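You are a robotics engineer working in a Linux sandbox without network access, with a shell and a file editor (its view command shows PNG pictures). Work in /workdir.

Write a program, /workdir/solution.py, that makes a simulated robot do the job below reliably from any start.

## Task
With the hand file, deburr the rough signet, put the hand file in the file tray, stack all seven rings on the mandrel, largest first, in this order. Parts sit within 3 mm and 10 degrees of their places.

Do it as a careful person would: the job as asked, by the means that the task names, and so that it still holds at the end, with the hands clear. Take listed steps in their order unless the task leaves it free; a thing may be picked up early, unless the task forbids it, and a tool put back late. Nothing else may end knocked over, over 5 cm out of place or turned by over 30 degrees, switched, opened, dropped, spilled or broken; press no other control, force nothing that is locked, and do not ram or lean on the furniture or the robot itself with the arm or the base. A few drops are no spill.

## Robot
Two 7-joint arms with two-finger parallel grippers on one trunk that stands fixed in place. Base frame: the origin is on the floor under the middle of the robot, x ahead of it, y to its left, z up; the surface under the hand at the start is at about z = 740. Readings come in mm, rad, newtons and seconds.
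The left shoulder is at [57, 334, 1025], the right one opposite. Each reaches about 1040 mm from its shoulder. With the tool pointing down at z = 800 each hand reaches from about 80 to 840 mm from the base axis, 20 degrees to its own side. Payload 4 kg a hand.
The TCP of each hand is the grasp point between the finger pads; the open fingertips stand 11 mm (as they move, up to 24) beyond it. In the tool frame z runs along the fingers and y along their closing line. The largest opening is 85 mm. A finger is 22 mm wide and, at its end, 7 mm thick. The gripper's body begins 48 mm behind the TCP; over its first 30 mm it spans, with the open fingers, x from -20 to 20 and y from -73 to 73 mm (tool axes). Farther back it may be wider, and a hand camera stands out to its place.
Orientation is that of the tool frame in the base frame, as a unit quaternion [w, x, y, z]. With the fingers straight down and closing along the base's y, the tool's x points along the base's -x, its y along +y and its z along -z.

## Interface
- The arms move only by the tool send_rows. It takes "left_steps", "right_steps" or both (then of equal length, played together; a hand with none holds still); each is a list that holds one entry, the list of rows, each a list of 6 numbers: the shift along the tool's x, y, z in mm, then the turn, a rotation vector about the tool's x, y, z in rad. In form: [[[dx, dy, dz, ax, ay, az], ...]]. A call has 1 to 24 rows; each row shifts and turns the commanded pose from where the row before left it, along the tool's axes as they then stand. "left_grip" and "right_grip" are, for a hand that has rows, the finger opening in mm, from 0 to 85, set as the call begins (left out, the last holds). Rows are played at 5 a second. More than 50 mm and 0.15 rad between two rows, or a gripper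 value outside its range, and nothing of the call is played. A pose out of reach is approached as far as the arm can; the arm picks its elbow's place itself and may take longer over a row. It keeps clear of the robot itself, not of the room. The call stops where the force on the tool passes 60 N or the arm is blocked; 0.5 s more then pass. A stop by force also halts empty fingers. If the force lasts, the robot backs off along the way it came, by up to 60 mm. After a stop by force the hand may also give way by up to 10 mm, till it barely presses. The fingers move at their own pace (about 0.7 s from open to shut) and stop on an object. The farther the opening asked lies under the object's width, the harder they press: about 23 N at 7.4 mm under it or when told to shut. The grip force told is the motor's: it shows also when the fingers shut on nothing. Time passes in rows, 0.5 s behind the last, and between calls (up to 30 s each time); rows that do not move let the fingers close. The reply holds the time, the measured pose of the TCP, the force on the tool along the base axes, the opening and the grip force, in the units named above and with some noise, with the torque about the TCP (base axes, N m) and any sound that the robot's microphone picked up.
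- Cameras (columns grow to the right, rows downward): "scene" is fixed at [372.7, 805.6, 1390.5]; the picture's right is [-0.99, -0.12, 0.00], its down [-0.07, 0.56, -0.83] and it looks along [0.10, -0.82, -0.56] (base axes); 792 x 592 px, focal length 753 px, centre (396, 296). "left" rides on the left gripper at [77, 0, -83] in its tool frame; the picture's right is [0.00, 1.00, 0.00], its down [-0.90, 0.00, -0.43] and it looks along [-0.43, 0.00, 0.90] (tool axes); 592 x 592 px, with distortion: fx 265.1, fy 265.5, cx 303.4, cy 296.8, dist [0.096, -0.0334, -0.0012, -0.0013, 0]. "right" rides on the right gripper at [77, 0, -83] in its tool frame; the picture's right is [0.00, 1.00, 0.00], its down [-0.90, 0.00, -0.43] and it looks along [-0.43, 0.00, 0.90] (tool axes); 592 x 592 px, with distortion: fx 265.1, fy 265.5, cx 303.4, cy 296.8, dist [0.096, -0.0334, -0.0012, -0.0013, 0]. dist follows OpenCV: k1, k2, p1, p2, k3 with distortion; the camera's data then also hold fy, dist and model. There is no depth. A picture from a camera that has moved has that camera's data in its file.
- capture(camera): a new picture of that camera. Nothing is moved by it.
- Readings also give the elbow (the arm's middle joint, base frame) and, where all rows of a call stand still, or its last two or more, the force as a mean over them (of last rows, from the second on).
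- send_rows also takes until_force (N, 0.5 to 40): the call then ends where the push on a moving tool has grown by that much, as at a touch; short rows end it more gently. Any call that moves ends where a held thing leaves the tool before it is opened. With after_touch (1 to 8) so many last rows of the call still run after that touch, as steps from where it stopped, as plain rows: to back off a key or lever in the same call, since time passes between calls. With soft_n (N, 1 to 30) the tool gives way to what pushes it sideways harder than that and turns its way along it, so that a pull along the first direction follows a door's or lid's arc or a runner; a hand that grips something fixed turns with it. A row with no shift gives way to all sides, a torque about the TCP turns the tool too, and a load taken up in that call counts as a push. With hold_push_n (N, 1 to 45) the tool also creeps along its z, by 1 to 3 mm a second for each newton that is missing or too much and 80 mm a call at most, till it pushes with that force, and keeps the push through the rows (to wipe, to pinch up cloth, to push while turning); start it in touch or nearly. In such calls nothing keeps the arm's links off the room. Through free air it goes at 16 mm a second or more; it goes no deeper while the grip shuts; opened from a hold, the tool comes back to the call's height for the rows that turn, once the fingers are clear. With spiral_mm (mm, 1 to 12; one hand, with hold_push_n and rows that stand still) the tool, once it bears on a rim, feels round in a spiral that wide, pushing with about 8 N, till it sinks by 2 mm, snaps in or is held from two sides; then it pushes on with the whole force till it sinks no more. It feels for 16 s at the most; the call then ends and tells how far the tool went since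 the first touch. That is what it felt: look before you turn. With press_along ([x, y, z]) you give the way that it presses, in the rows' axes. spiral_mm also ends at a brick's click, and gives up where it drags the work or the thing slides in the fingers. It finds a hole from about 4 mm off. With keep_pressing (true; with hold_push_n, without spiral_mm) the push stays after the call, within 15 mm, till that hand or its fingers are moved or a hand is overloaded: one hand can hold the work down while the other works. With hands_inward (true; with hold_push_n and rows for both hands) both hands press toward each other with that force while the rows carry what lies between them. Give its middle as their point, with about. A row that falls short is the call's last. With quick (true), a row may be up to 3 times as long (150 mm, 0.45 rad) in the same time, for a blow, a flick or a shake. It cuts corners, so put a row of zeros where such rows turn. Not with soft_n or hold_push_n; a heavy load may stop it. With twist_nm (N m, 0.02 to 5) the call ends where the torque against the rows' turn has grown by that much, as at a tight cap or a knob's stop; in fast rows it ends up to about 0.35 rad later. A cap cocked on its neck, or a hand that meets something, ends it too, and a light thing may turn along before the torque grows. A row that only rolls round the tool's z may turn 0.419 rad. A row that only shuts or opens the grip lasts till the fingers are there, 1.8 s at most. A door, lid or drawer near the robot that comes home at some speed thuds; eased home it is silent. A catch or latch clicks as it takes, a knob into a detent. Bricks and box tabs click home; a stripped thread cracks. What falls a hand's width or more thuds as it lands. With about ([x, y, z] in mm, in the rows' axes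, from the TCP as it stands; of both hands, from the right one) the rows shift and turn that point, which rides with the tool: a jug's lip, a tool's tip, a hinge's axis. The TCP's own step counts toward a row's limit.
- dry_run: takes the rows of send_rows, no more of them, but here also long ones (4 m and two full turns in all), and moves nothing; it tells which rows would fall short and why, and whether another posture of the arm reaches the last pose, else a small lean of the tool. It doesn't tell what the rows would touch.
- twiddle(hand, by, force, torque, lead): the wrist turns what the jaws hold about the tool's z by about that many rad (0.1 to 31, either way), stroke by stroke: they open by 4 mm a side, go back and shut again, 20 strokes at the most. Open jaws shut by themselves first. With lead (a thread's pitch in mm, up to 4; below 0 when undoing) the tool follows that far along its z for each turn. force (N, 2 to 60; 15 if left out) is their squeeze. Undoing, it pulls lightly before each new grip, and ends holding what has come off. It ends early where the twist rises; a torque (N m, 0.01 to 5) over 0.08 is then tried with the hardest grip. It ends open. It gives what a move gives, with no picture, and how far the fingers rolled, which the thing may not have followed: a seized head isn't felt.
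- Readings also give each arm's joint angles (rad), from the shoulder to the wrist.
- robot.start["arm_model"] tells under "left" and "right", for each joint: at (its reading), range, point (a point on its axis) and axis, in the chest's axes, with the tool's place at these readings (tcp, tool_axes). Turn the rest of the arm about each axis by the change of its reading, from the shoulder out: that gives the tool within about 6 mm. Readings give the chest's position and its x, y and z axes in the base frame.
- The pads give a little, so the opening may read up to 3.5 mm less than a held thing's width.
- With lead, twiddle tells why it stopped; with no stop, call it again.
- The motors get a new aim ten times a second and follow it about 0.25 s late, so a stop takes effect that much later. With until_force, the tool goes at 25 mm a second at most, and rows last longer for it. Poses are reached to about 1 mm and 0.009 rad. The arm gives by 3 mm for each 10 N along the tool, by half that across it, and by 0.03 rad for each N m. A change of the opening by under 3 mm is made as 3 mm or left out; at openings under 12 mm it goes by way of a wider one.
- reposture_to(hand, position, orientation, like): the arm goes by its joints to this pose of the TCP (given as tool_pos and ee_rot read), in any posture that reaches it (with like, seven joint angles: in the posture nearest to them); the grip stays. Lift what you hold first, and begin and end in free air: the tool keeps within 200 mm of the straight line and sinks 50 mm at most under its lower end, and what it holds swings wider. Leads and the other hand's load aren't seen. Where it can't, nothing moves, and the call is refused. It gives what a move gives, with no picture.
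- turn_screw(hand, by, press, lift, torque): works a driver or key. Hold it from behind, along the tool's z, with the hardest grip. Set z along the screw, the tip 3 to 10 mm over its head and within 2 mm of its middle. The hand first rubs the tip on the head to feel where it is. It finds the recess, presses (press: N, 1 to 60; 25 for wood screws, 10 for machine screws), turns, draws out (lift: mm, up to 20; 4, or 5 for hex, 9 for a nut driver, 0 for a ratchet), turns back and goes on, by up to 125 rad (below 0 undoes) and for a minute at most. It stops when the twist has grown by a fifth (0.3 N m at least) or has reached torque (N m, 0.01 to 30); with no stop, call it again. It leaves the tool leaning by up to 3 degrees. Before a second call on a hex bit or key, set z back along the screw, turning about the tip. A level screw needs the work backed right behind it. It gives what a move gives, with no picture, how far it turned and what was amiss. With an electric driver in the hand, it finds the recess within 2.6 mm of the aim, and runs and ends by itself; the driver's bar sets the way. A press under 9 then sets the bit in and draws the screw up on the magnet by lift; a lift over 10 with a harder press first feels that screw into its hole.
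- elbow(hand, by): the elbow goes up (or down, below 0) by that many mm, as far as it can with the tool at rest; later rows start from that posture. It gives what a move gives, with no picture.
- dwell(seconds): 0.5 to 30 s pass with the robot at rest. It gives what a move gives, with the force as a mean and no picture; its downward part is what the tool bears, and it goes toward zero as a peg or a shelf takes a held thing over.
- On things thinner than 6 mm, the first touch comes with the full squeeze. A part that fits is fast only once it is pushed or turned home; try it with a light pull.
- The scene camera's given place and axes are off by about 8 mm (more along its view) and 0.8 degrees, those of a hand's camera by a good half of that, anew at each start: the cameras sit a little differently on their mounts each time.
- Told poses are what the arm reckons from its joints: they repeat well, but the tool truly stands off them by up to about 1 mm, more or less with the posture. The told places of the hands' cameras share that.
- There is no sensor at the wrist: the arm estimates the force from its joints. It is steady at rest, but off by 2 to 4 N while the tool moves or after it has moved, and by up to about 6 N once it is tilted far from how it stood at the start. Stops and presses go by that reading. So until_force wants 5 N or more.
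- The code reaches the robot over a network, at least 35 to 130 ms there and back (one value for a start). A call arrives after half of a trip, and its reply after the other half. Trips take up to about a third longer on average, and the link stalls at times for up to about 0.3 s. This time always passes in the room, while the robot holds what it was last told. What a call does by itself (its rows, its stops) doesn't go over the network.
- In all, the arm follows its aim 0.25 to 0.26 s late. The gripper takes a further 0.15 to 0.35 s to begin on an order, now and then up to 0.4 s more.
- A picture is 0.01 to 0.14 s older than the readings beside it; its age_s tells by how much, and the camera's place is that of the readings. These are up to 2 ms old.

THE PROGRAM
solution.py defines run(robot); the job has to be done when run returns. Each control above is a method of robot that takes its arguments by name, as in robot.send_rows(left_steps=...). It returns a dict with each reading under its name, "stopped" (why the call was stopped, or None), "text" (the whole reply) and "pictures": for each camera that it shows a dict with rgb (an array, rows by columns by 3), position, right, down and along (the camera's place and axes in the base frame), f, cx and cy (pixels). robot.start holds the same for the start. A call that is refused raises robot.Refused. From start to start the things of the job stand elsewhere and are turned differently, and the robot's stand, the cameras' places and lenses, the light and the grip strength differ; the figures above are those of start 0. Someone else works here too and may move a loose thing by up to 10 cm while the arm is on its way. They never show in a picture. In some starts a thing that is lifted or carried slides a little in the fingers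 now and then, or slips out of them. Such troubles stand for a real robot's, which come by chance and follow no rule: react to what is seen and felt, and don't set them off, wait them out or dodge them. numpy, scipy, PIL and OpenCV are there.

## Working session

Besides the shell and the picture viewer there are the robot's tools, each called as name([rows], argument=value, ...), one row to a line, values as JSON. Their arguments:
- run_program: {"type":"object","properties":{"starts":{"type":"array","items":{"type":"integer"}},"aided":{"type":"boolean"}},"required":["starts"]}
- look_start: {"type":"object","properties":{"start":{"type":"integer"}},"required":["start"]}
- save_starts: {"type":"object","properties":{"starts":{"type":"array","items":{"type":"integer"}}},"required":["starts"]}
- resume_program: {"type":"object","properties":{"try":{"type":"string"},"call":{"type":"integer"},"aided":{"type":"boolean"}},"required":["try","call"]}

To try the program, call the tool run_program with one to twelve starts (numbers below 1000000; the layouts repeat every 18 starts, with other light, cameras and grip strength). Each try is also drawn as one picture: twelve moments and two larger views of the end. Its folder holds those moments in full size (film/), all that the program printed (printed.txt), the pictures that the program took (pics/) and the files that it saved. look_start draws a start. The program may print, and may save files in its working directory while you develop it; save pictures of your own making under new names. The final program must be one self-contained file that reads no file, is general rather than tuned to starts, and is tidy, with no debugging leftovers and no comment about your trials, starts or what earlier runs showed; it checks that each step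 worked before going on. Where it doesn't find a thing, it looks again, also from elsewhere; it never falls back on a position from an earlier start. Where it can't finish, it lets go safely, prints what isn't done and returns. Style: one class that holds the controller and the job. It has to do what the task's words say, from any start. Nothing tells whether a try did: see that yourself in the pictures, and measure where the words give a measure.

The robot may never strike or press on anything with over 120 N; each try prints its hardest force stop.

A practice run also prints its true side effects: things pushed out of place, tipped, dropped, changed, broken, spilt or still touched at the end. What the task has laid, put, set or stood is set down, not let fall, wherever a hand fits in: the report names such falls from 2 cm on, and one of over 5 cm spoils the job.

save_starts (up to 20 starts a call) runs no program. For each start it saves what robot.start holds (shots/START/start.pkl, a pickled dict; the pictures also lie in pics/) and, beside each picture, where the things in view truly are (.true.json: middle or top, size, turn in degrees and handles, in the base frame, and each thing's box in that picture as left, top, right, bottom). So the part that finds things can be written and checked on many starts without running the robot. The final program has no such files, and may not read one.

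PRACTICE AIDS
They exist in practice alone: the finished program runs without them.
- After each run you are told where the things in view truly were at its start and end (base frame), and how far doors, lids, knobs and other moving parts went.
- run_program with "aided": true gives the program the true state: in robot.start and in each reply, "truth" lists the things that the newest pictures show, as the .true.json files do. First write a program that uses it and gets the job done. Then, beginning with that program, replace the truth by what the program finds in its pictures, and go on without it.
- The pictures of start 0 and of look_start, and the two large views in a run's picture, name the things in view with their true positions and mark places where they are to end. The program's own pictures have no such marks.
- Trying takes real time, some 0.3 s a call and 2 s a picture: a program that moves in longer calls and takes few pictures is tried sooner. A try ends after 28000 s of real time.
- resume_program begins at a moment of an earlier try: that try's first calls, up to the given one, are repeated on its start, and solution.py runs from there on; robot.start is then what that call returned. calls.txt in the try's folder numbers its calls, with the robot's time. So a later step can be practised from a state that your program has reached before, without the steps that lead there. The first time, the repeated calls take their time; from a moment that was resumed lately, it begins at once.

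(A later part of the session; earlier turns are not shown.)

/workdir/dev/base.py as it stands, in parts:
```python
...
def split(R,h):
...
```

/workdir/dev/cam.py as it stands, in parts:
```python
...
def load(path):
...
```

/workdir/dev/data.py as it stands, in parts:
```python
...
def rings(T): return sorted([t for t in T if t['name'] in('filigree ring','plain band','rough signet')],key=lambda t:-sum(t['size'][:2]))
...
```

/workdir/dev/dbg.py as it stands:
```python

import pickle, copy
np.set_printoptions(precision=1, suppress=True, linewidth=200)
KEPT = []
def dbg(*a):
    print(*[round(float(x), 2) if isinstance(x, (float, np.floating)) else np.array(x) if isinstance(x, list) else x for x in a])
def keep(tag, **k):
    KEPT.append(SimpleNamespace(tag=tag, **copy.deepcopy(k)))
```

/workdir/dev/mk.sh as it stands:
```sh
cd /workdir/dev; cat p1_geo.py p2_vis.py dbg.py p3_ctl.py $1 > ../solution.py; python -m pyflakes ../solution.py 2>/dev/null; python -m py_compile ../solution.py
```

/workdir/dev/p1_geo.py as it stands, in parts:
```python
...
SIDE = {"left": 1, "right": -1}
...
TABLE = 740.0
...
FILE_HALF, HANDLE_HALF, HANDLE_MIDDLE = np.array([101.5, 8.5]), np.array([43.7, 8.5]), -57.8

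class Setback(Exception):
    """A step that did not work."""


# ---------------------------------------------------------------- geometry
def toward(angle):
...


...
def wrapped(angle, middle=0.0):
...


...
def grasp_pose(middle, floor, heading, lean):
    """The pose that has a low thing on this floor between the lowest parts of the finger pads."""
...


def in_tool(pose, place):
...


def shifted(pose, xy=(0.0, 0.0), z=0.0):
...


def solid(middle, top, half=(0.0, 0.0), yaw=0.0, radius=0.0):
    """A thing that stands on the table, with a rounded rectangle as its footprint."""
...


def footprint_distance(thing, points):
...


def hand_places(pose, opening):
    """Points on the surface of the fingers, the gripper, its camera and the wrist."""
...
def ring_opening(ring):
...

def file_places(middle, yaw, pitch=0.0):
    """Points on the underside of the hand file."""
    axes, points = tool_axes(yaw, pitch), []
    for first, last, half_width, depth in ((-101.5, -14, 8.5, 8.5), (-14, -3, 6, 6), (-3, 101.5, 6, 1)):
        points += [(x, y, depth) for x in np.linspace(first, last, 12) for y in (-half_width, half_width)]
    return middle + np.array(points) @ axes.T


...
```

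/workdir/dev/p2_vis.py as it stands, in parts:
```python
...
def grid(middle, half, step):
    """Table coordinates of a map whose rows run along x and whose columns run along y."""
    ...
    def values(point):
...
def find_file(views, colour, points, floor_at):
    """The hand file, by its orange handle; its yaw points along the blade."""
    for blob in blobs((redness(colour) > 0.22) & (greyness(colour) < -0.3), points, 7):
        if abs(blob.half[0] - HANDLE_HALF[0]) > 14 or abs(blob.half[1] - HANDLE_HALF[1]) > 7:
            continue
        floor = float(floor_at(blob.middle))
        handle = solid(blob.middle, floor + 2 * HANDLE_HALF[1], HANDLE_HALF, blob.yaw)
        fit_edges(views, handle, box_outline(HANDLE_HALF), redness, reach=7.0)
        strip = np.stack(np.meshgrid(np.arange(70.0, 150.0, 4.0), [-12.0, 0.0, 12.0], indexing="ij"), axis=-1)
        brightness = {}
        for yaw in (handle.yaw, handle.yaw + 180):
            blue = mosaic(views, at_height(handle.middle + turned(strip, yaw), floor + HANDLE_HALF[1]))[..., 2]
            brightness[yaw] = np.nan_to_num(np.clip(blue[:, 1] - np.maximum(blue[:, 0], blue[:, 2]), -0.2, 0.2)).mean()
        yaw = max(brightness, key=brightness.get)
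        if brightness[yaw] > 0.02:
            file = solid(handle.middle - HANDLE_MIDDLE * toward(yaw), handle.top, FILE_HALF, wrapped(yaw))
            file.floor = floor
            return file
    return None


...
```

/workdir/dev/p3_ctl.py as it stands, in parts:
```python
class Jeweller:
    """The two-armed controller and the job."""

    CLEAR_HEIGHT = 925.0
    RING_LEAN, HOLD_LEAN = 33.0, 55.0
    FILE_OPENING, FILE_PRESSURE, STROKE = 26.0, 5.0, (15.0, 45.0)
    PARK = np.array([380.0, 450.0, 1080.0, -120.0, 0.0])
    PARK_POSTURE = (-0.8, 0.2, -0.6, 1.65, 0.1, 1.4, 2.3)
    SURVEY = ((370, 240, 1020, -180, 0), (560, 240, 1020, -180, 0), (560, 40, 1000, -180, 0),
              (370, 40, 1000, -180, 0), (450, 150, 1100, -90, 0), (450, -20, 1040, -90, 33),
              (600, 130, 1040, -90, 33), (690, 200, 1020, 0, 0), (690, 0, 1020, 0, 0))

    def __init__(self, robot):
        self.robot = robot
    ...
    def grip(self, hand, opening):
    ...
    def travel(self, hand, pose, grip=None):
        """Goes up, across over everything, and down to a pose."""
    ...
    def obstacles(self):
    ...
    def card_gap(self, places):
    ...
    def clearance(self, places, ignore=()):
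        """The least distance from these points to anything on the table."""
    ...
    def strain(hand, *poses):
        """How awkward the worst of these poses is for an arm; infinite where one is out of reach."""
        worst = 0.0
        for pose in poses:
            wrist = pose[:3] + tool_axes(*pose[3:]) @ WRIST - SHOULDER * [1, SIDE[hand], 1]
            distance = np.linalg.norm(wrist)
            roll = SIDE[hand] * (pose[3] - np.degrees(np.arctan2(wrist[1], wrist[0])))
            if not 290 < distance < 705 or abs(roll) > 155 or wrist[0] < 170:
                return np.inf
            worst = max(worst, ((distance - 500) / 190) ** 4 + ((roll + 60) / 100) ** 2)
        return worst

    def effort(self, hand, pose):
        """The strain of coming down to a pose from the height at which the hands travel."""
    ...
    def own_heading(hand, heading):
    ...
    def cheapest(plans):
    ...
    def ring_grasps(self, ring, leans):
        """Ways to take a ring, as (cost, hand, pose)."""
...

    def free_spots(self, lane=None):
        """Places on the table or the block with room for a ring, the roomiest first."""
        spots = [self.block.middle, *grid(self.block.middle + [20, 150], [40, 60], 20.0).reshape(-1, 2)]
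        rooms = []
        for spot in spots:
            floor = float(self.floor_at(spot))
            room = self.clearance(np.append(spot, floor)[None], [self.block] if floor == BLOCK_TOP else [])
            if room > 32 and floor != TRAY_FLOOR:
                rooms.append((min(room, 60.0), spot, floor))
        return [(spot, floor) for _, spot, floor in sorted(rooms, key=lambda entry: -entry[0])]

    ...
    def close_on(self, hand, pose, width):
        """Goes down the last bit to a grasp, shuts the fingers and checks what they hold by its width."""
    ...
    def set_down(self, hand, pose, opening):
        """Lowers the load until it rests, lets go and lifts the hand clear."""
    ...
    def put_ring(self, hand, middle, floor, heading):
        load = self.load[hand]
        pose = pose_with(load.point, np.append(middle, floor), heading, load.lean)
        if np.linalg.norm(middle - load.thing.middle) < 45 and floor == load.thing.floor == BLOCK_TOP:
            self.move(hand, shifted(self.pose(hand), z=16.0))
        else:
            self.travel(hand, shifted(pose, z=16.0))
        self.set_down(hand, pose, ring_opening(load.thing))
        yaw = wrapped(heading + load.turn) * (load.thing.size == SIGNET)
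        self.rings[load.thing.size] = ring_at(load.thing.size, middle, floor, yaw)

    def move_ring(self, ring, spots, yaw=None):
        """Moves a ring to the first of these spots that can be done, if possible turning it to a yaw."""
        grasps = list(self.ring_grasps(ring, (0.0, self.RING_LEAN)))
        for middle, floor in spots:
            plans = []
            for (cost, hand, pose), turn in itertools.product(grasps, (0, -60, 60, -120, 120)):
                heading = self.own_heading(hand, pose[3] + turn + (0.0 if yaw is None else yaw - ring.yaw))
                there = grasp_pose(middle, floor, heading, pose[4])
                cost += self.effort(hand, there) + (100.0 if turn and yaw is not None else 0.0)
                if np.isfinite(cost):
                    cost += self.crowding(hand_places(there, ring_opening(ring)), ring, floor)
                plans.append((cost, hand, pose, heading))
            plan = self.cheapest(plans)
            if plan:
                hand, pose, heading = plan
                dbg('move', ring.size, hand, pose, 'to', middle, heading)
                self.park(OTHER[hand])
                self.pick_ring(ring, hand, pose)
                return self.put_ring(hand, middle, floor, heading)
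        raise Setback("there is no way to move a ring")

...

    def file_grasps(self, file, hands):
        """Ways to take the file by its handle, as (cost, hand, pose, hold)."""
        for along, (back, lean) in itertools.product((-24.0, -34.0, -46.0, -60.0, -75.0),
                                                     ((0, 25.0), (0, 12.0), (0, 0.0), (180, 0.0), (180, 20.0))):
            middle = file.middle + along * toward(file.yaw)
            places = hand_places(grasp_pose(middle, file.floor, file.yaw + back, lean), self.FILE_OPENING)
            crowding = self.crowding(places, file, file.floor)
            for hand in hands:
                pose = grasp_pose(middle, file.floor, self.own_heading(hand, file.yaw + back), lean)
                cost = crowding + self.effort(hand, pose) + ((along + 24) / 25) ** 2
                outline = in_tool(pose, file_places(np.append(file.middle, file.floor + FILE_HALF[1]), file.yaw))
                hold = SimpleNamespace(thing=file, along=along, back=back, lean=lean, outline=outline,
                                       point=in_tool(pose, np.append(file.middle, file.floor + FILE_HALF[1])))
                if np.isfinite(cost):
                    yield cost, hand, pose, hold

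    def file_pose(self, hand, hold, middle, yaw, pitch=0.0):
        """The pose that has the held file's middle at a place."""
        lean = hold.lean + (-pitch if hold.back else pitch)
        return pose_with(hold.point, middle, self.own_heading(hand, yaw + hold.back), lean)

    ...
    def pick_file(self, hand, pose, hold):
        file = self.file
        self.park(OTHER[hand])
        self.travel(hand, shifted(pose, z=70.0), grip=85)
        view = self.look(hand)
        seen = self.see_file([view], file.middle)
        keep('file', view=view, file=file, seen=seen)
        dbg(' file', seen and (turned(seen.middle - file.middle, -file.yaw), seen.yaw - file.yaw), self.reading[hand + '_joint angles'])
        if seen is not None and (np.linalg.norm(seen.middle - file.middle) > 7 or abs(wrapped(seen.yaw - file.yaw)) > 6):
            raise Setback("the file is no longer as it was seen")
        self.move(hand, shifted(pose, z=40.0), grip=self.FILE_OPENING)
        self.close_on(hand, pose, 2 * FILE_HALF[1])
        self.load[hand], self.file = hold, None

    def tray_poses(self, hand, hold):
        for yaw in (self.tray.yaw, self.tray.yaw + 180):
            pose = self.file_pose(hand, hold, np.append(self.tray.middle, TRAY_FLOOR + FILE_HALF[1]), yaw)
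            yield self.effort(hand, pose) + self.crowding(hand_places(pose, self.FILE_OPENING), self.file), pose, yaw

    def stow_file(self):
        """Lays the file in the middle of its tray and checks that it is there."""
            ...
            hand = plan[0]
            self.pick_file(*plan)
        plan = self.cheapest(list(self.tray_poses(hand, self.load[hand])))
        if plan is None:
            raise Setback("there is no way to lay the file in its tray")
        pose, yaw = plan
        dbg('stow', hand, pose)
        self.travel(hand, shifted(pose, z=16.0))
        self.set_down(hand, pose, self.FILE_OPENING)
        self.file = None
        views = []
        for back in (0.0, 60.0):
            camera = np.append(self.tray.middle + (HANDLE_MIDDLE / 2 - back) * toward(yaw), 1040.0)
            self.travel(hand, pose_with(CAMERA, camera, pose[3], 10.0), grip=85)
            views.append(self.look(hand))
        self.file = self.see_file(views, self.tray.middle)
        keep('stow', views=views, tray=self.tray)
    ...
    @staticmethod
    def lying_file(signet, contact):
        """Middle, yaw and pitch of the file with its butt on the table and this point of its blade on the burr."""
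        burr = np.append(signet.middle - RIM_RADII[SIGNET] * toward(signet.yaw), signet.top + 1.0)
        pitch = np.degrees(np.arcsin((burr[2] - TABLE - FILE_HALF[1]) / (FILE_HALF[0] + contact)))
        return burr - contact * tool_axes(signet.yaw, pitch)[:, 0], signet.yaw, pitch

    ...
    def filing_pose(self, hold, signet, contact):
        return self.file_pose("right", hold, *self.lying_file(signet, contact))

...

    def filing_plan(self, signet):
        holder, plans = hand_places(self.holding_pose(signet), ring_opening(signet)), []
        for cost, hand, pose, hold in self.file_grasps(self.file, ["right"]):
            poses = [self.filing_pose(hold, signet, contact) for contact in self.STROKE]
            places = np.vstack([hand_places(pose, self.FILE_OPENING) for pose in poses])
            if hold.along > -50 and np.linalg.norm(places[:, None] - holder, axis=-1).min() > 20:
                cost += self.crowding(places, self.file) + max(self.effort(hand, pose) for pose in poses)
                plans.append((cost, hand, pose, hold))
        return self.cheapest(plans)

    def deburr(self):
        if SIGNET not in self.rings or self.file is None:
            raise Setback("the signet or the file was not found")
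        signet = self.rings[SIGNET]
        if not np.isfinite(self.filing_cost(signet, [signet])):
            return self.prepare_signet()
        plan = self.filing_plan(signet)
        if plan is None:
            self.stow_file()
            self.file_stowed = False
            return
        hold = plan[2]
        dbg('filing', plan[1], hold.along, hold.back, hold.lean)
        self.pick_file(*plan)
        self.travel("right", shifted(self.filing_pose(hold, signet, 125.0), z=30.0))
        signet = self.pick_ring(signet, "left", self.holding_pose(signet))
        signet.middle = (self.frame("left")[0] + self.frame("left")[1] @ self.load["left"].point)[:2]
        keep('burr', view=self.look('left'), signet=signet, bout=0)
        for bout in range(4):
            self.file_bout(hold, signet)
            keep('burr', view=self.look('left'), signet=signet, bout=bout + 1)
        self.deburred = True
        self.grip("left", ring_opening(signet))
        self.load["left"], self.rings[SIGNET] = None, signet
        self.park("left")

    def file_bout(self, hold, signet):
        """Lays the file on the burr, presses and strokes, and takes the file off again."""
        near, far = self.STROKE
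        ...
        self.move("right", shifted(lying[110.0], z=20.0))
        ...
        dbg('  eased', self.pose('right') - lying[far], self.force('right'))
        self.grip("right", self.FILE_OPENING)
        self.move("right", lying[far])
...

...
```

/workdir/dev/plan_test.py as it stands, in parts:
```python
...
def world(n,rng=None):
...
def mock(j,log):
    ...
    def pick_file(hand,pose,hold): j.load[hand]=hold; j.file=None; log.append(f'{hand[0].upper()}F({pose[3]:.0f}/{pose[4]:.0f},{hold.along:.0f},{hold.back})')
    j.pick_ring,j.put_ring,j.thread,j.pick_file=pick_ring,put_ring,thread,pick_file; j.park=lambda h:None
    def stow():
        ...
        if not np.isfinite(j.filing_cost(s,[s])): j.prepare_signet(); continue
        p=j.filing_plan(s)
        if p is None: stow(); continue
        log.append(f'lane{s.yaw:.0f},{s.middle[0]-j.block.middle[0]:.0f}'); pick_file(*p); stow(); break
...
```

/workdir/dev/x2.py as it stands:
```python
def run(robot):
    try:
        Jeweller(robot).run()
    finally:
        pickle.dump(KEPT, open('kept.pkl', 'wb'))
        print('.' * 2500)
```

```bash
cd /workdir; cat /tmp/t2.py | head -50; cat > /tmp/q.py <<'E'
import sys; sys.argv=['x']
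exec(open('/workdir/dev/plan_test.py').read().split("if __name__")[0])
j=world(0); r=j.rings[2]; print(j.card, r.middle, r.yaw)
for h in r.yaw+np.arange(0,360,90):
    for lean in (-20,-10,0,12,22,33,45):
        P=hand_places(grasp_pose(r.middle,r.floor,h,lean),ring_opening(r))
        gaps=[np.hypot(np.maximum(footprint_distance(t,P[:,:2]),0),np.maximum(P[:,2]-t.top,0)).min() for t in j.obstacles() if t is not r]
        print(round(h),lean,'card',round(j.card_gap(P),1),'min',np.argmin(gaps),round(min(gaps),1),[round(j.effort(hd,grasp_pose(r.middle,r.floor,j.own_heading(hd,h),lean)),1) for hd in SIDE])
j=world(17); f=j.file; print(f.middle,f.yaw,j.mandrel.middle,[r.middle for r in j.rings.values()])
for along in (-24,-46,-60,-75,-90):
  for back,lean in ((0,25),(0,0),(180,0),(180,25),(180,45)):
        P=hand_places(grasp_pose(f.middle+along*toward(f.yaw),740,f.yaw+back,lean),26)
        gaps=[np.hypot(np.maximum(footprint_distance(t,P[:,:2]),0),np.maximum(P[:,2]-t.top,0)).min() for t in j.obstacles() if t is not f]
        print(along,back,lean,'card',round(j.card_gap(P),1),'min',np.argmin(gaps),round(min(gaps),1))
E
python /tmp/q.py
```

```text
import sys,pickle,glob,time,numpy as np
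exec(open('/workdir/dev/p1_geo.py').read()+open('/workdir/dev/p2_vis.py').read())
np.set_printoptions(precision=2,suppress=True,linewidth=170)
D=pickle.load(open('/tmp/D.pkl','rb')); points=grid(AREA_MIDDLE,AREA_HALF,1.0); ims=[]
for n,(V,T) in D.items():
    col=mosaic(V,at_height(points,748.))
    M=find_mandrel(V,col,points); Bk=find_block(V,M); Tr=find_tray(V,col,points); F=find_file(V,col,points); C=find_card(col,points,M)
    tt=[t for t in T if t['name']=='file tray'][0]; tf=[t for t in T if t['name']=='hand file'][0]
    print(n,'M',M.middle,'B',Bk and Bk.middle-M.middle,'T',Tr and np.r_[Tr.middle-tt['centre'][:2],wrapped(2*(Tr.yaw-tt['yaw']))/2],'F',F and np.r_[turned(F.middle-tf['centre'][:2],-F.yaw),wrapped(F.yaw-tf['yaw'])],'C',C)
    O=find_others(col,points,[t for t in (M,Tr,F) if t])
    im=np.clip(np.exp(np.nan_to_num(col))*[190,160,110],0,255).astype(np.uint8)
    for t in [M,Bk,Tr,F]+O:
        if t: d=footprint_distance(t,points); im[(d>0.01)&(d<1.5)]=(0,255,0)
    im[np.abs(points[...,0]-C[0]-C[1]*points[...,1])<1]=(255,0,0); ims.append(im[::-1,::-1])
cv2.imwrite('/tmp/a.png',cv2.resize(np.vstack([np.hstack(ims[i:i+2]) for i in range(0,10,2)]),None,fx=0.5,fy=0.5,interpolation=cv2.INTER_AREA)[...,::-1])
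[719.1   0. ] [664.  37.] 29.0
29 -20 card 0.0 min 0 23.5 [inf, inf]
29 -10 card 3.1 min 0 23.5 [inf, inf]
29 0 card 25.6 min 3 22.2 [inf, inf]
29 12 card 27.3 min 3 7.8 [np.float64(2.1), np.float64(1.2)]
29 22 card 30.0 min 3 0.0 [np.float64(1.9), np.float64(0.6)]
29 33 card 33.4 min 3 0.0 [np.float64(1.8), np.float64(0.4)]
29 45 card 37.4 min 2 0.0 [np.float64(1.9), np.float64(0.4)]
119 -20 card 26.1 min 3 0.0 [np.float64(4.1), inf]
119 -10 card 26.1 min 3 5.3 [np.float64(4.6), inf]
119 0 card 26.1 min 0 23.6 [inf, inf]
119 12 card 29.3 min 0 18.1 [inf, inf]
119 22 card 28.6 min 0 19.1 [inf, inf]
119 33 card 15.3 min 0 21.3 [inf, inf]
119 45 card 0.0 min 5 18.8 [inf, inf]
209 -20 card 30.4 min 3 0.0 [np.float64(0.7), inf]
209 -10 card 30.4 min 3 4.7 [np.float64(1.1), inf]
209 0 card 30.4 min 0 23.5 [inf, inf]
209 12 card 25.3 min 0 18.0 [inf, inf]
209 22 card 8.0 min 0 19.0 [inf, inf]
209 33 card 0.0 min 0 21.2 [inf, inf]
209 45 card 0.0 min 0 24.5 [inf, inf]
299 -20 card 18.4 min 0 23.6 [inf, inf]
299 -10 card 24.4 min 0 23.6 [inf, inf]
299 0 card 26.1 min 3 21.6 [inf, inf]
299 12 card 25.5 min 3 8.3 [np.float64(0.5), inf]
299 22 card 27.8 min 3 0.0 [np.float64(0.2), inf]
299 33 card 30.5 min 3 0.0 [np.float64(0.0), inf]
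299 45 card 32.2 min 2 0.0 [np.float64(0.0), inf]
[ 585. -151.] -94.0 [635. -90.] [array([667.,  93.]), array([426., 105.]), array([609.,  93.]), array([559.,  50.]), array([ 670., -170.]), array([613.,  21.]), array([ 698., -238.])]
-24 0 25 card 120.4 min 2 0.0
-24 0 0 card 119.9 min 4 0.0
-24 180 0 card 119.9 min 4 0.0
-24 180 25 card 120.8 min 4 0.0
-24 180 45 card 120.8 min 4 0.0
-46 0 25 card 119.1 min 0 0.0
-46 0 0 card 118.6 min 0 0.0
-46 180 0 card 118.6 min 0 0.0
-46 180 25 card 119.5 min 0 0.0
-46 180 45 card 119.5 min 0 0.0
-60 0 25 card 118.2 min 0 0.0
-60 0 0 card 117.8 min 0 0.0
-60 180 0 card 117.8 min 0 0.0
-60 180 25 card 118.6 min 0 0.0
-60 180 45 card 118.6 min 0 0.0
-75 0 25 card 117.3 min 0 0.0
-75 0 0 card 116.9 min 0 0.0
-75 180 0 card 116.9 min 0 0.0
-75 180 25 card 117.7 min 0 0.0
-75 180 45 card 117.7 min 0 0.0
-90 0 25 card 116.4 min 0 0.0
-90 0 0 card 116.0 min 0 0.0
-90 180 0 card 116.0 min 0 0.0
-90 180 25 card 116.8 min 0 0.0
-90 180 45 card 116.8 min 0 0.0
```

look_start(start=17)

```text
t: 0.0
left_tool_pos: [450.4, 92.2, 1124.9]
left_ee_rot: [0.0, 0.0, 1.0, 0.0]
left_contact_force: [0.0, 0.0, 0.0]
left_wrist_torque: [0.0, 0.0, 0.0]
left_grip_width: 85.2
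left_grip_force: 0.0
left_joint angles: [0.332, 0.37, -0.344, 1.169, 0.122, 1.621, 2.496]
left_elbow: [203.9, 287.1, 1418.1]
right_tool_pos: [415.0, -198.3, 1104.3]
right_ee_rot: [0.0, 0.0, 1.0, 0.0]
right_contact_force: [0.0, 0.0, 0.0]
right_wrist_torque: [0.0, 0.0, 0.0]
right_grip_width: 85.2
right_grip_force: 0.1
right_joint angles: [-0.518, 0.377, -1.262, 1.473, 0.358, 1.55, 2.412]
right_elbow: [185.1, -413.2, 1418.1]
chest position: [-0.1, 0.0, 1024.7]
chest axes: [[1.0, 0.0, 0.0], [0.0, 1.0, 0.0], [0.0, 0.0, 1.0]]
pictures: runs/026_start17/pics/000_scene.png, runs/026_start17/pics/000_right.png, runs/026_start17/pics/000_left.png
```

View /workdir/runs/026_start17/pics/000_scene.png

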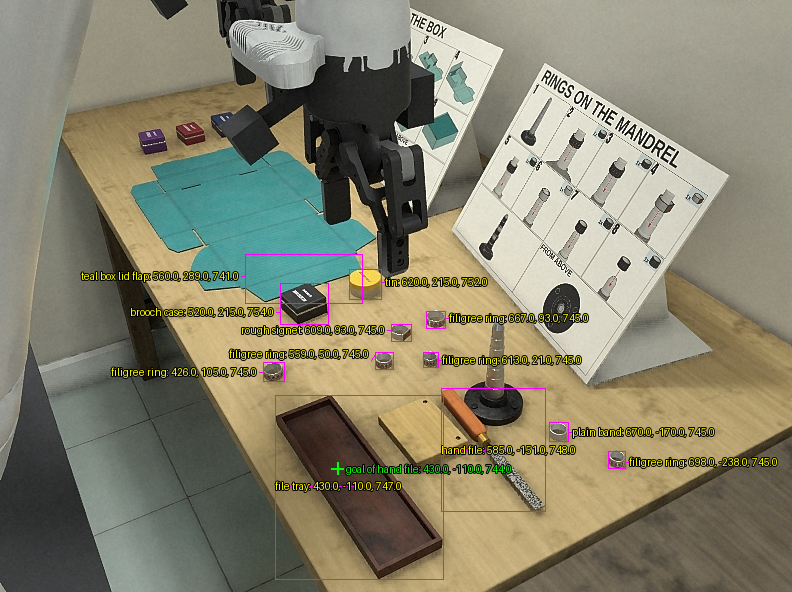

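```bash
cd /workdir; cat shots/17/pics/000_scene.true.json | head -c 2500; echo; cat runs/026_start17/pics/000_scene.json
```

```text
{"time_s": 0.0, "things": [{"name": "hand file", "centre": [585.0, -151.0, 748.0], "size": [203.0, 17.0, 17.0], "yaw": -94.0, "tilt": 0, "foot_top_z": [740.0, 757.0], "box": [441, 388, 545, 511]}, {"name": "rough signet", "centre": [609.0, 93.0, 745.0], "size": [24.0, 23.0, 11.0], "yaw": -64.0, "tilt": 0, "foot_top_z": [740.0, 751.0], "box": [391, 324, 411, 341]}, {"name": "file tray", "top": [430.0, -110.0, 744.0], "size": [242.0, 62.0], "yaw": -90.0}, {"name": "filigree ring", "centre": [667.0, 93.0, 745.0], "size": [27.0, 27.0, 11.0], "yaw": 18.0, "tilt": 0, "foot_top_z": [740.0, 751.0], "box": [426, 311, 445, 328]}, {"name": "filigree ring", "centre": [426.0, 105.0, 745.0], "size": [26.0, 25.0, 11.0], "yaw": -140.0, "tilt": 0, "foot_top_z": [740.0, 751.0], "box": [263, 362, 284, 381]}, {"name": "filigree ring", "centre": [559.0, 50.0, 745.0], "size": [23.0, 22.0, 11.0], "yaw": -102.0, "tilt": 0, "foot_top_z": [740.0, 751.0], "box": [375, 352, 393, 369]}, {"name": "plain band", "centre": [670.0, -170.0, 745.0], "size": [21.0, 20.0, 10.0], "yaw": 143.0, "tilt": 0, "foot_top_z": [740.0, 750.0], "box": [549, 422, 568, 441]}, {"name": "filigree ring", "centre": [613.0, 21.0, 745.0], "size": [20.0, 19.0, 11.0], "yaw": -144.0, "tilt": 0, "foot_top_z": [740.0, 751.0], "box": [423, 352, 438, 367]}, {"name": "filigree ring", "centre": [698.0, -238.0, 745.0], "size": [18.0, 18.0, 10.0], "yaw": 110.0, "tilt": 0, "foot_top_z": [740.0, 750.0], "box": [608, 451, 625, 468]}, {"name": "file tray", "centre": [430.0, -110.0, 747.0], "size": [254.0, 74.0, 14.0], "yaw": -90.0, "tilt": 0, "foot_top_z": [740.0, 754.0], "box": [275, 395, 443, 579]}, {"name":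 "brooch case", "centre": [520.0, 215.0, 754.0], "size": [50.0, 50.0, 28.0], "yaw": -84.0, "tilt": 0, "foot_top_z": [740.0, 768.0], "box": [280, 283, 328, 324]}, {"name": "tin", "centre": [620.0, 215.0, 752.0], "size": [47.0, 47.0, 24.0], "yaw": -90.0, "tilt": 0, "foot_top_z": [740.0, 764.0], "box": [349, 269, 381, 299]}, {"name": "teal box lid flap", "centre": [560.0, 289.0, 741.0], "handles": [[560.0, 272.0, 741.0]], "moves": "turns", "axis": [-1.0, 0.0, 0.0], "pivot": [560.0, 314.0, 741.0], "now": 0.0, "shut_open": [90.0, 0.0], "box": [245, 254, 362, 303]}]}
{"position": [175.7, -677.7, 1416.0], "right": [0.8654, -0.5012, 0.0], "down": [-0.2892, -0.4994, -0.8167], "along": [0.4093, 0.7067, -0.5771], "f": 808.0, "cx": 396.0, "cy": 296.0, "age_s": 0.039}
```

```bash
cd /workdir; python - <<'E'
p='dev/p3_ctl.py'; s=open(p).read()
def rep(a,b,n=1):
    global s
    assert s.count(a)>=1,a
    s=s.replace(a,b)
rep("grasps = list(self.ring_grasps(ring, (0.0, self.RING_LEAN)))","grasps = list(self.ring_grasps(ring, (0.0, 12.0, 22.0, self.RING_LEAN)))")
rep("290 < distance < 705","290 < distance < 715")
rep("def free_spots(self, lane=None):","def free_spots(self):")
old=s[s.index("    def file_grasps("):s.index("    def file_pose(")]
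new='''    def file_grasps(self, file, hands):
        """Ways to take the file by its handle or by the root of its blade, as (cost, hand, pose, hold)."""
        middle = np.append(file.middle, file.floor + FILE_HALF[1])
        for along, (back, lean) in itertools.product((-24.0, -34.0, -46.0, -60.0, -75.0, 3.0, 18.0),
                                                     ((0, 25.0), (0, 12.0), (0, 0.0), (180, 0.0), (180, 20.0))):
            width = 2 * (FILE_HALF[1] if along < 0 else BLADE_HALF_WIDTH)
            pose = grasp_pose(file.middle + along * toward(file.yaw), file.floor, file.yaw + back, lean)
            crowding = self.crowding(hand_places(pose, width + self.PLAY), self.file)
            hold = SimpleNamespace(along=along, back=back, lean=lean, width=width, point=in_tool(pose, middle),
                                   outline=in_tool(pose, file_places(middle, file.yaw)))
            for hand in hands:
                own = np.r_[pose[:3], self.own_heading(hand, pose[3]), lean]
                cost = crowding + self.effort(hand, own) + ((along + 24) / 25) ** 2 + 5.0 * (along > 0)
                if np.isfinite(cost):
                    yield cost, hand, own, hold

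'''
s=s.replace(old,new)
rep("FILE_OPENING, FILE_PRESSURE, STROKE = 26.0, 5.0, (15.0, 45.0)","PLAY, FILE_PRESSURE, STROKE = 9.0, 5.0, (15.0, 45.0)")
rep("grip=self.FILE_OPENING)\n        self.close_on(hand, pose, 2 * FILE_HALF[1])","grip=hold.width + self.PLAY)\n        self.close_on(hand, pose, hold.width)")
rep("self.crowding(hand_places(pose, self.FILE_OPENING), self.file), pose, yaw","self.crowding(hand_places(pose, hold.width + self.PLAY), self.file), pose, yaw")
rep("self.set_down(hand, pose, self.FILE_OPENING)","self.set_down(hand, pose, self.load[hand].width + self.PLAY)")
rep("hand_places(pose, self.FILE_OPENING) for pose in poses","hand_places(pose, hold.width + self.PLAY) for pose in poses")
rep('self.grip("right", self.FILE_OPENING)','self.grip("right", hold.width + self.PLAY)')
rep("def filing_plan(self, signet):","def filing_plan(self, signet, file):")
rep('in self.file_grasps(self.file, ["right"]):\n','in self.file_grasps(file, ["right"]):\n            if not -50 < hold.along < 0:\n                continue\n')
rep("if hold.along > -50 and np.linalg.norm","if np.linalg.norm")
rep('''        plan = self.filing_plan(signet)
        if plan is None:
            self.stow_file()
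            self.file_stowed = False
            return
''','''        plan = self.filing_plan(signet, self.file)
        if plan is None:
            return self.shift_file(signet)
''')
rep("    def deburr(self):",'''    def shift_file(self, signet):
        """Lays the file down nearby, where the right hand can take it for filing."""
        file, grasps = self.file, list(self.file_grasps(self.file, SIDE))
        spots = [lying_file(handle - HANDLE_MIDDLE * toward(yaw), TABLE, yaw)
                 for handle in grid(self.mandrel.middle + [-40, 30], [100, 200], 25.0).reshape(-1, 2)
                 for yaw in file.yaw + np.arange(0.0, 360.0, 30.0)]
        spots.sort(key=lambda spot: np.linalg.norm(spot.middle - file.middle) + abs(wrapped(spot.yaw - file.yaw)))
        for spot in spots:
            middle = np.append(spot.middle, TABLE + FILE_HALF[1])
            if self.clearance(file_places(middle, spot.yaw) * [1, 1, 0], [file]) < 18:
                continue
            plans = []
            for cost, hand, pose, hold in grasps:
                there = self.file_pose(hand, hold, middle, spot.yaw)
                cost += self.effort(hand, there) + self.crowding(hand_places(there, hold.width + self.PLAY), file)
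                plans.append((cost, hand, pose, hold, there))
            plan = self.cheapest(plans)
            if plan and self.filing_plan(signet, spot):
                hand, pose, hold, there = plan
                self.pick_file(hand, pose, hold)
                self.travel(hand, shifted(there, z=16.0))
                self.set_down(hand, there, hold.width + self.PLAY)
                self.file = spot
                return
        raise Setback("there is no way to take the file")

    def deburr(self):''')
rep("self.lying_file(","self.file_on_burr(")
rep("def lying_file(signet, contact)","def file_on_burr(signet, contact)")
open(p,'w').write(s)
p='dev/p1_geo.py'; s=open(p).read()
rep("\n\n\nclass Setback","\nBLADE_HALF_WIDTH = 6.0\n\n\nclass Setback")
rep("def file_places(",'''def lying_file(middle, floor, yaw):
    file = solid(middle, floor + 2 * FILE_HALF[1], FILE_HALF, wrapped(yaw))
    file.floor = floor
    return file


def file_places(''')
open(p,'w').write(s)
p='dev/p2_vis.py'; s=open(p).read()
rep('''            file = solid(handle.middle - HANDLE_MIDDLE * toward(yaw), handle.top, FILE_HALF, wrapped(yaw))
            file.floor = floor
            return file
''','''            return lying_file(handle.middle - HANDLE_MIDDLE * toward(yaw), floor, yaw)
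''')
open(p,'w').write(s)
p='dev/plan_test.py'; s=open(p).read()
rep("p=j.filing_plan(s)\n        if p is None: stow(); continue","p=j.filing_plan(s,j.file)\n        if p is None: j.shift_file(s); log.append(f'>{j.file.middle}{j.file.yaw:.0f}'); continue")
rep("j.park=lambda h:None","j.park=lambda h:None; j.travel=lambda *a,**k:None; j.set_down=lambda h,*a:j.load.__setitem__(h,None)")
open(p,'w').write(s)
E
python dev/plan_test.py 0 9 15 17
```

```text
0 [585.  60.] 2s R2(29/12) >90B lane90,-9 RF(42/0,-24,180) >tray90 L0(-70/33) >M-75 L1(0/33) >M-75 L2(90/33) >M-90 L3(-70/33) >M-75 L4(-70/33) >M-75 L5(-60/33) >M-75 L6(-60/33) >M-75
9 [685.  60.] 2s L2(-40/22) >-90B lane90,0 RF(-31/0,-24,180) >tray90 L0(-70/33) >M-60 L1(-50/33) >M-60 L2(-180/12) >0B L2(-90/33) >M-90 L3(-40/33) >M-60 L4(-40/33) >M-60 L5(-70/33) >M-60 L6(-50/33) >M-60
15 [635. 110.] 2s L2(-69/22) >27B lane117,18 RF(43/25,-24,0) >tray90 R0(70/33) >M60 L1(-50/33) >M-60 L2(-63/12) >90B L2(-90/33) >M-90 L3(-50/33) >M-60 L4(-80/33) >M-60 R5(90/33) >M60 L6(-30/33) >M-60
17 [635. -90.] 1s L2(-154/12) >0B FAIL there is no way to take the file
```

```bash
cd /workdir; cat > /tmp/q.py <<'E'
import sys; sys.argv=['x']
exec(open('/workdir/dev/plan_test.py').read().split("if __name__")[0])
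j=world(17); f=j.file
for along in (-10,3,18,30):
  for back,lean in ((0,25),(0,0),(180,0),(180,25),(180,45)):
        P=hand_places(grasp_pose(f.middle+along*toward(f.yaw),740,f.yaw+back,lean),21)
        gaps=[np.hypot(np.maximum(footprint_distance(t,P[:,:2]),0),np.maximum(P[:,2]-t.top,0)).min() for t in j.obstacles() if t is not f]
        print(along,back,lean,'card',round(j.card_gap(P),1),'min',np.argmin(gaps),round(min(gaps),1))
g=list(j.file_grasps(f,SIDE)); print([(round(c,1),h,p[3:],o.along) for c,h,p,o in g])
E
python /tmp/q.py
```

```text
-10 0 25 card 123.4 min 3 0.0
-10 0 0 card 122.9 min 4 0.0
-10 180 0 card 122.9 min 4 0.0
-10 180 25 card 123.8 min 4 0.0
-10 180 45 card 123.0 min 4 0.0
3 0 25 card 124.2 min 3 0.0
3 0 0 card 123.7 min 4 6.8
3 180 0 card 123.7 min 4 6.8
3 180 25 card 124.6 min 4 1.4
3 180 45 card 123.8 min 4 6.7
18 0 25 card 125.1 min 3 1.7
18 0 0 card 124.6 min 3 17.5
18 180 0 card 124.6 min 3 19.8
18 180 25 card 125.5 min 4 16.3
18 180 45 card 124.7 min 4 21.0
30 0 25 card 125.8 min 2 7.4
30 0 0 card 125.4 min 3 26.9
30 180 0 card 125.4 min 3 19.6
30 180 25 card 126.2 min 4 28.3
30 180 45 card 125.4 min 4 32.9
[(np.float64(7.9), 'left', array([-94.,  12.]), 3.0), (np.float64(9.7), 'right', array([-94.,  12.]), 3.0), (np.float64(9.6), 'right', array([-94.,   0.]), 3.0), (np.float64(6.6), 'right', array([86.,  0.]), 3.0), (np.float64(13.9), 'left', array([-94.,  25.]), 18.0), (np.float64(16.8), 'right', array([-94.,  25.]), 18.0), (np.float64(11.3), 'right', array([-94.,  12.]), 18.0), (np.float64(10.9), 'right', array([-94.,   0.]), 18.0), (np.float64(7.9), 'right', array([86.,  0.]), 18.0), (np.float64(7.9), 'right', array([86., 20.]), 18.0)]
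```

```bash
cd /workdir; sed -i 's/self.clearance(file_places(middle, spot.yaw) \* \[1, 1, 0\], \[file\])/self.clearance(at_height(file_places(middle, spot.yaw)[:, :2], TABLE), [file])/' dev/p3_ctl.py; python dev/plan_test.py 17; sh dev/mk.sh x2.py
```

```text
17 [635. -90.] 3s L2(-154/12) >0B RF(86/0,3,180) >[ 591.  -242.7]-94 lane90,0 RF(86/0,-24,180) >tray90 L0(-60/33) >M-60 R1(100/33) >M60 R2(-90/33) >M90 R3(80/33) >M60 R4(60/33) >M60 L5(-70/33) >M-60 R6(50/33) >M60
```

run_program(starts=[4], aided=true)

```text
start 4: the program ran to its end; ended at 508 s after 355 calls; force stops 0; side effects: none; picture: runs/027_start4/film.png
truly, at the start (base frame, mm): hand file middle [484.0, -176.0, 748.0], turned -7.0 degrees; rough signet middle [458.0, 32.0, 745.0], turned 52.0 degrees; file tray top [376.0, 34.0, 744.0], turned 94.0 degrees; filigree ring middle [611.0, 195.0, 745.0], turned -19.0 degrees; filigree ring middle [566.0, 35.0, 745.0], turned -155.0 degrees; filigree ring middle [653.0, 18.0, 745.0], turned 36.0 degrees; plain band middle [616.0, -127.0, 745.0], turned 4.0 degrees; filigree ring middle [684.0, 94.0, 745.0], turned -90.0 degrees; filigree ring middle [623.0, 83.0, 745.0], turned -53.0 degrees; brooch case middle [470.0, 265.0, 754.0], turned -84.0 degrees; tin middle [570.0, 265.0, 752.0], turned -90.0 degrees; teal box lid flap middle [510.0, 339.0, 741.0], turned to 0.0 degrees (shut 90.0, open 0.0); teal box lid middle [510.0, 440.0, 741.0], turned to 0.0 degrees (shut 90.0, open 0.0); file tray middle [376.0, 34.0, 747.0], turned 94.0 degrees; teal box right lid wing middle [391.0, 437.0, 741.0], turned to 0.0 degrees (shut 90.0, open 0.0); teal box left lid wing middle [630.0, 437.0, 741.0], turned to 0.0 degrees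 (shut 90.0, open 0.0)
truly, at the end (base frame, mm): hand file middle [376.0, 21.0, 752.0], turned 94.0 degrees; rough signet middle [585.0, -41.0, 796.0], turned -92.0 degrees; file tray top [376.0, 34.0, 744.0], turned 94.0 degrees; filigree ring middle [585.0, -40.0, 767.0], turned -30.0 degrees; filigree ring middle [585.0, -40.0, 782.0], turned -151.0 degrees; filigree ring middle [653.0, 18.0, 745.0], turned 36.0 degrees; plain band middle [616.0, -127.0, 745.0], turned 4.0 degrees; filigree ring middle [684.0, 94.0, 745.0], turned -90.0 degrees; filigree ring middle [623.0, 83.0, 745.0], turned -53.0 degrees; casket lid middle [525.0, -425.0, 756.0], turned -2.0 degrees; velvet liner middle [520.0, -538.0, 754.0], turned 1.0 degrees; teal box back wall middle [510.0, 546.0, 741.0], turned to -0.0 degrees (shut 90.0, open 0.0); teal box right side middle [379.0, 657.0, 741.0], turned to 0.0 degrees (shut 90.0, open 0.0); teal box middle [510.0, 657.0, 741.0], turned 180.0 degrees; silver casket middle [513.0, -690.0, 772.0], turned -90.0 degrees; tin middle [570.0, 265.0, 752.0], turned -90.0 degrees
truly, parts that move: teal box lid flap turns from 90 (shut) to 0 (open) degrees: 0 at the start, 0 to 0 on the way, 0 at the end; teal box lid turns from 90 (shut) to 0 (open) degrees: 0 at the start, 0 to 0 on the way, 0 at the end; teal box right lid wing turns from 90 (shut) to 0 (open) degrees: 0 at the start, 0 to 0 on the way, 0 at the end; teal box left lid wing turns from 90 (shut) to 0 (open) degrees: 0 at the start, 0 to 0 on the way, 0 at the end; teal box right back ear turns from 90 (shut) to 0 (open) degrees: 0 at the start, 0 to 0 on the way, 0 at the end; teal box back wall turns from 90 (shut) to 0 (open) degrees: -0 at the start, -0 to -0 on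 the way, -0 at the end; teal box right side turns from 90 (shut) to 0 (open) degrees: 0 at the start, 0 to 0 on the way, 0 at the end; teal box left back ear turns from 90 (shut) to 0 (open) degrees: 0 at the start, 0 to 0 on the way, 0 at the end
.......................................................................................................................................................................................................................................................................................................................................................................................................................................................................................................................................................................................................................................................................................................................................................................................................................................................................................................................................................................................................................................................................................................................................................................................................................................................................................................................................................................................................................................................................................................................................................................................................................................................................................................................................................................................................................................................................................................................................................................................................................................................................................................................................................................................................................................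............................................................................................................................................................................................................................................................................................................................................................
```

```bash
cd /workdir; grep -v '^\.\.\.' runs/027_start4/printed.txt
```

```text
rings 0:0.91@612,194 1:0.65@567,34 4:0.80@615,-127 5:0.79@685,93 6:0.76@624,82
SETBACK 60.9 the signet or the file was not found
rings 0:0.91@612,194 1:0.76@567,34 2:0.49@456,32 4:0.79@615,-127 5:0.84@685,93 6:0.75@624,82
move 2 right [457.2  34.  767.6  66.7  12. ] to [482.6 -62.1] 180.0
 seen [0.  0.4 1.  0.3 0.1 0.1 0. ] [ 0.3 -0.1] 74.32 [ 0.7  0.7  0.1  1.7 -0.3  0.6  0.7]
SETBACK 136.3 a ring is no longer as it was seen
rings 0:0.92@612,194 1:0.68@567,34 2:0.51@457,31 4:0.80@615,-127 5:0.83@685,93 6:0.79@624,82
move 2 right [457.8  33.3 767.6  55.3  12. ] to [482.6 -62.1] 90.0
 seen [0.  0.5 1.  0.2 0.2 0.1 0.1] [0.2 0.1] -5.68 [ 1.   0.7  0.4  1.7 -0.6  0.6  0.8]
 grip 23.7 0.2 32.1 [ 1.   0.  -0.4 -0.2 -0.1]
 set True [ 0.2 -0.1  0.1 -0.2 -0.2] [-0.8 -2.1  1.6]
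filing [ 461.3 -173.2  767.6   -6.7   12. ] -24.0 0 12.0
 file (array([-6.8, -0.2]), np.float64(0.20727651333550057)) [ 1.   0.6  0.8  2.1 -0.6  0.5  0.1]
 grip 17.0 0.0 31.9 [0.3 0.  0.4 0.  0.1]
 seen [-0.   0.3  0.8  0.1  0.   0.1  0. ] [2.8 0.7] 4.97 [-0.1  1.  -0.5  1.9 -1.3  0.5  2.6]
 grip 23.3 -0.2 32.2 [-0.4 -1.  -0.4 -0.3 -0.1]
 bout 9.38 [-1.8 -1.2  0.9]
  pressed [ 0.7 -0.2  0.2 -0.2 -0. ] [-2.2 -0.8  9.2]
  stroked None [ 0.1  3.9 -9.9  0.4  0.3] [-2.8  2.8  9.9] 10.4 23.3
  eased [ -0.2   2.9 -10.1   0.5   0.2] [-2.5  3.1  8.7]
  regrip 10.7 [-0.7 -1.   0.6]
 bout 8.58 [-2.9  0.8  0.1]
  pressed [ 1.5 -0.  -0.1 -0.2 -0.4] [-4.4  1.1  8.4]
  stroked None [ 0.   2.1 -1.1  0.4  0.3] [-2.3  3.4 11.5] 10.4 23.3
  eased [-0.2  1.3 -1.   0.4  0.2] [-2.8  3.2  8.4]
  regrip 11.8 [-2.4  1.   0.9]
 bout 8.98 [-1.2  0.6  0.5]
  pressed [ 0.5 -0.3  0.1  0.1 -0.2] [-4.   0.1  9.2]
  stroked None [ -0.2   4.1 -10.2   0.    0.5] [-0.8  4.5 10.4] 11.5 23.3
  eased [ -0.1   3.3 -10.2   0.2   0.3] [-1.2  3.9  8.8]
  regrip 11.8 [-1.6 -0.6 -0.7]
 bout 9.48 [-2.2 -0.4  1. ]
  pressed [ 0.5  0.7 -0.1  0.4 -0. ] [-3.5  0.1 10. ]
  stroked None [ 0.6  2.4 -3.6 -0.1  0.1] [-0.5  3.1  9.7] 10.4 23.3
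  eased [ 0.2  1.5 -3.7 -0.2 -0.1] [-0.9  2.5  8.6]
  regrip 11.8 [-1.7 -0.4  0.7]
stow right [376.   11.7 771.6  93.9  12. ]
 set True [ 1.2  0.5 -0.1 -0.2 -0.1] [0.3 0.6 1.5]
 stowed (array([-15.6,   1.4]), np.float64(-0.17850322040925448))
stack 0 left [608.5 200.5 767.9 -60.   33. ] -75.0
 seen [ 1.   0.7  0.2 -0.  -0.1  0.   0.1] [0.5 1.4] 0.0 [-0.2  0.8 -0.3  1.8 -0.7  0.4  1.8]
 grip 27.4 0.7 31.0 [ 0.5  0.4 -0.1 -0.   0.1]
 inhand 27.4 0.42 [0.7 0. ] 0.0 base 0.48 [ 3.6 -0.5] [ 0.3  0.7 -0.2  1.5 -0.5  0.6  1.3]
 above True [ 2.2  0.5 24.1  0.1 -0.1] [ 0.6 -0.1  1.5]
 seat True [ 2.3 -0.  15.9  0.4 -0.2] [1.  0.  2.6]
stack 1 left [566.   41.5 767.9 -80.   33. ] -75.0
 seen [ 1.   0.8  0.   0.  -0.   0. ] [0.9 0.8] -0.0 [ 0.   0.8 -0.4  1.7 -0.6  0.5  1.7]
 grip 0.0 -25.24 23.9 [-0.1  0.2 -0.   0.  -0. ]
SETBACK 378.7 the fingers shut at 0.0 mm instead of 25.2 mm
rings 1:0.83@548,81 2:0.82@481,-62 4:0.79@615,-127 5:0.83@685,93 6:0.75@624,82
stack 1 left [545.9  88.1 767.9 -70.   33. ] -75.0
 seen [ 1.   0.8  0.   0.  -0.1  0. ] [1.  0.9] 0.0 [-0.1  0.8 -0.4  1.9 -0.9  0.3  1.8]
 grip 25.5 0.26 32.1 [ 0.8 -0.4  0.5  0.2  0.1]
 inhand 25.5 0.22 [-0.8 -1.7] 0.0 base 0.58 [ 3.4 -0.4] [ 0.3  0.7 -0.1  1.5 -0.6  0.7  1.3]
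 above True [ 1.6  0.4 38.   0.1  0.1] [ 1.5 -1.8  1.6]
 seat True [ 2.2 -0.1 27.3  0.4  0.3] [ 1.4 -0.9  0.7]
stack 2 right [480.9 -54.8 781.9 -86.3  33. ] 90.0
 seen [ 1.   0.2 -0.  -0.1 -0.1] [-0.6 -0.1] -1.67 [ 1.1  1.   0.5  1.2  0.   1.3 -2.2]
 grip 23.3 -0.2 32.0 [-0.5  0.8  0.9 -0.4 -0.2]
 inhand 23.3 0.59 [-1.5  0.5] -97.32 base 0.54 [ 0.2 -0.1] [-0.3  1.1 -1.2  1.4  0.6  0.9  0.8]
 above False [1.  0.7 5.4 0.4 0.2] [-1.7  2.6  3.9]
 seat True [ 1.   1.1  1.  -0.2  0.2] [-1.1  2.1  4.3]
SETBACK 505.1 ring 4 was not found
```

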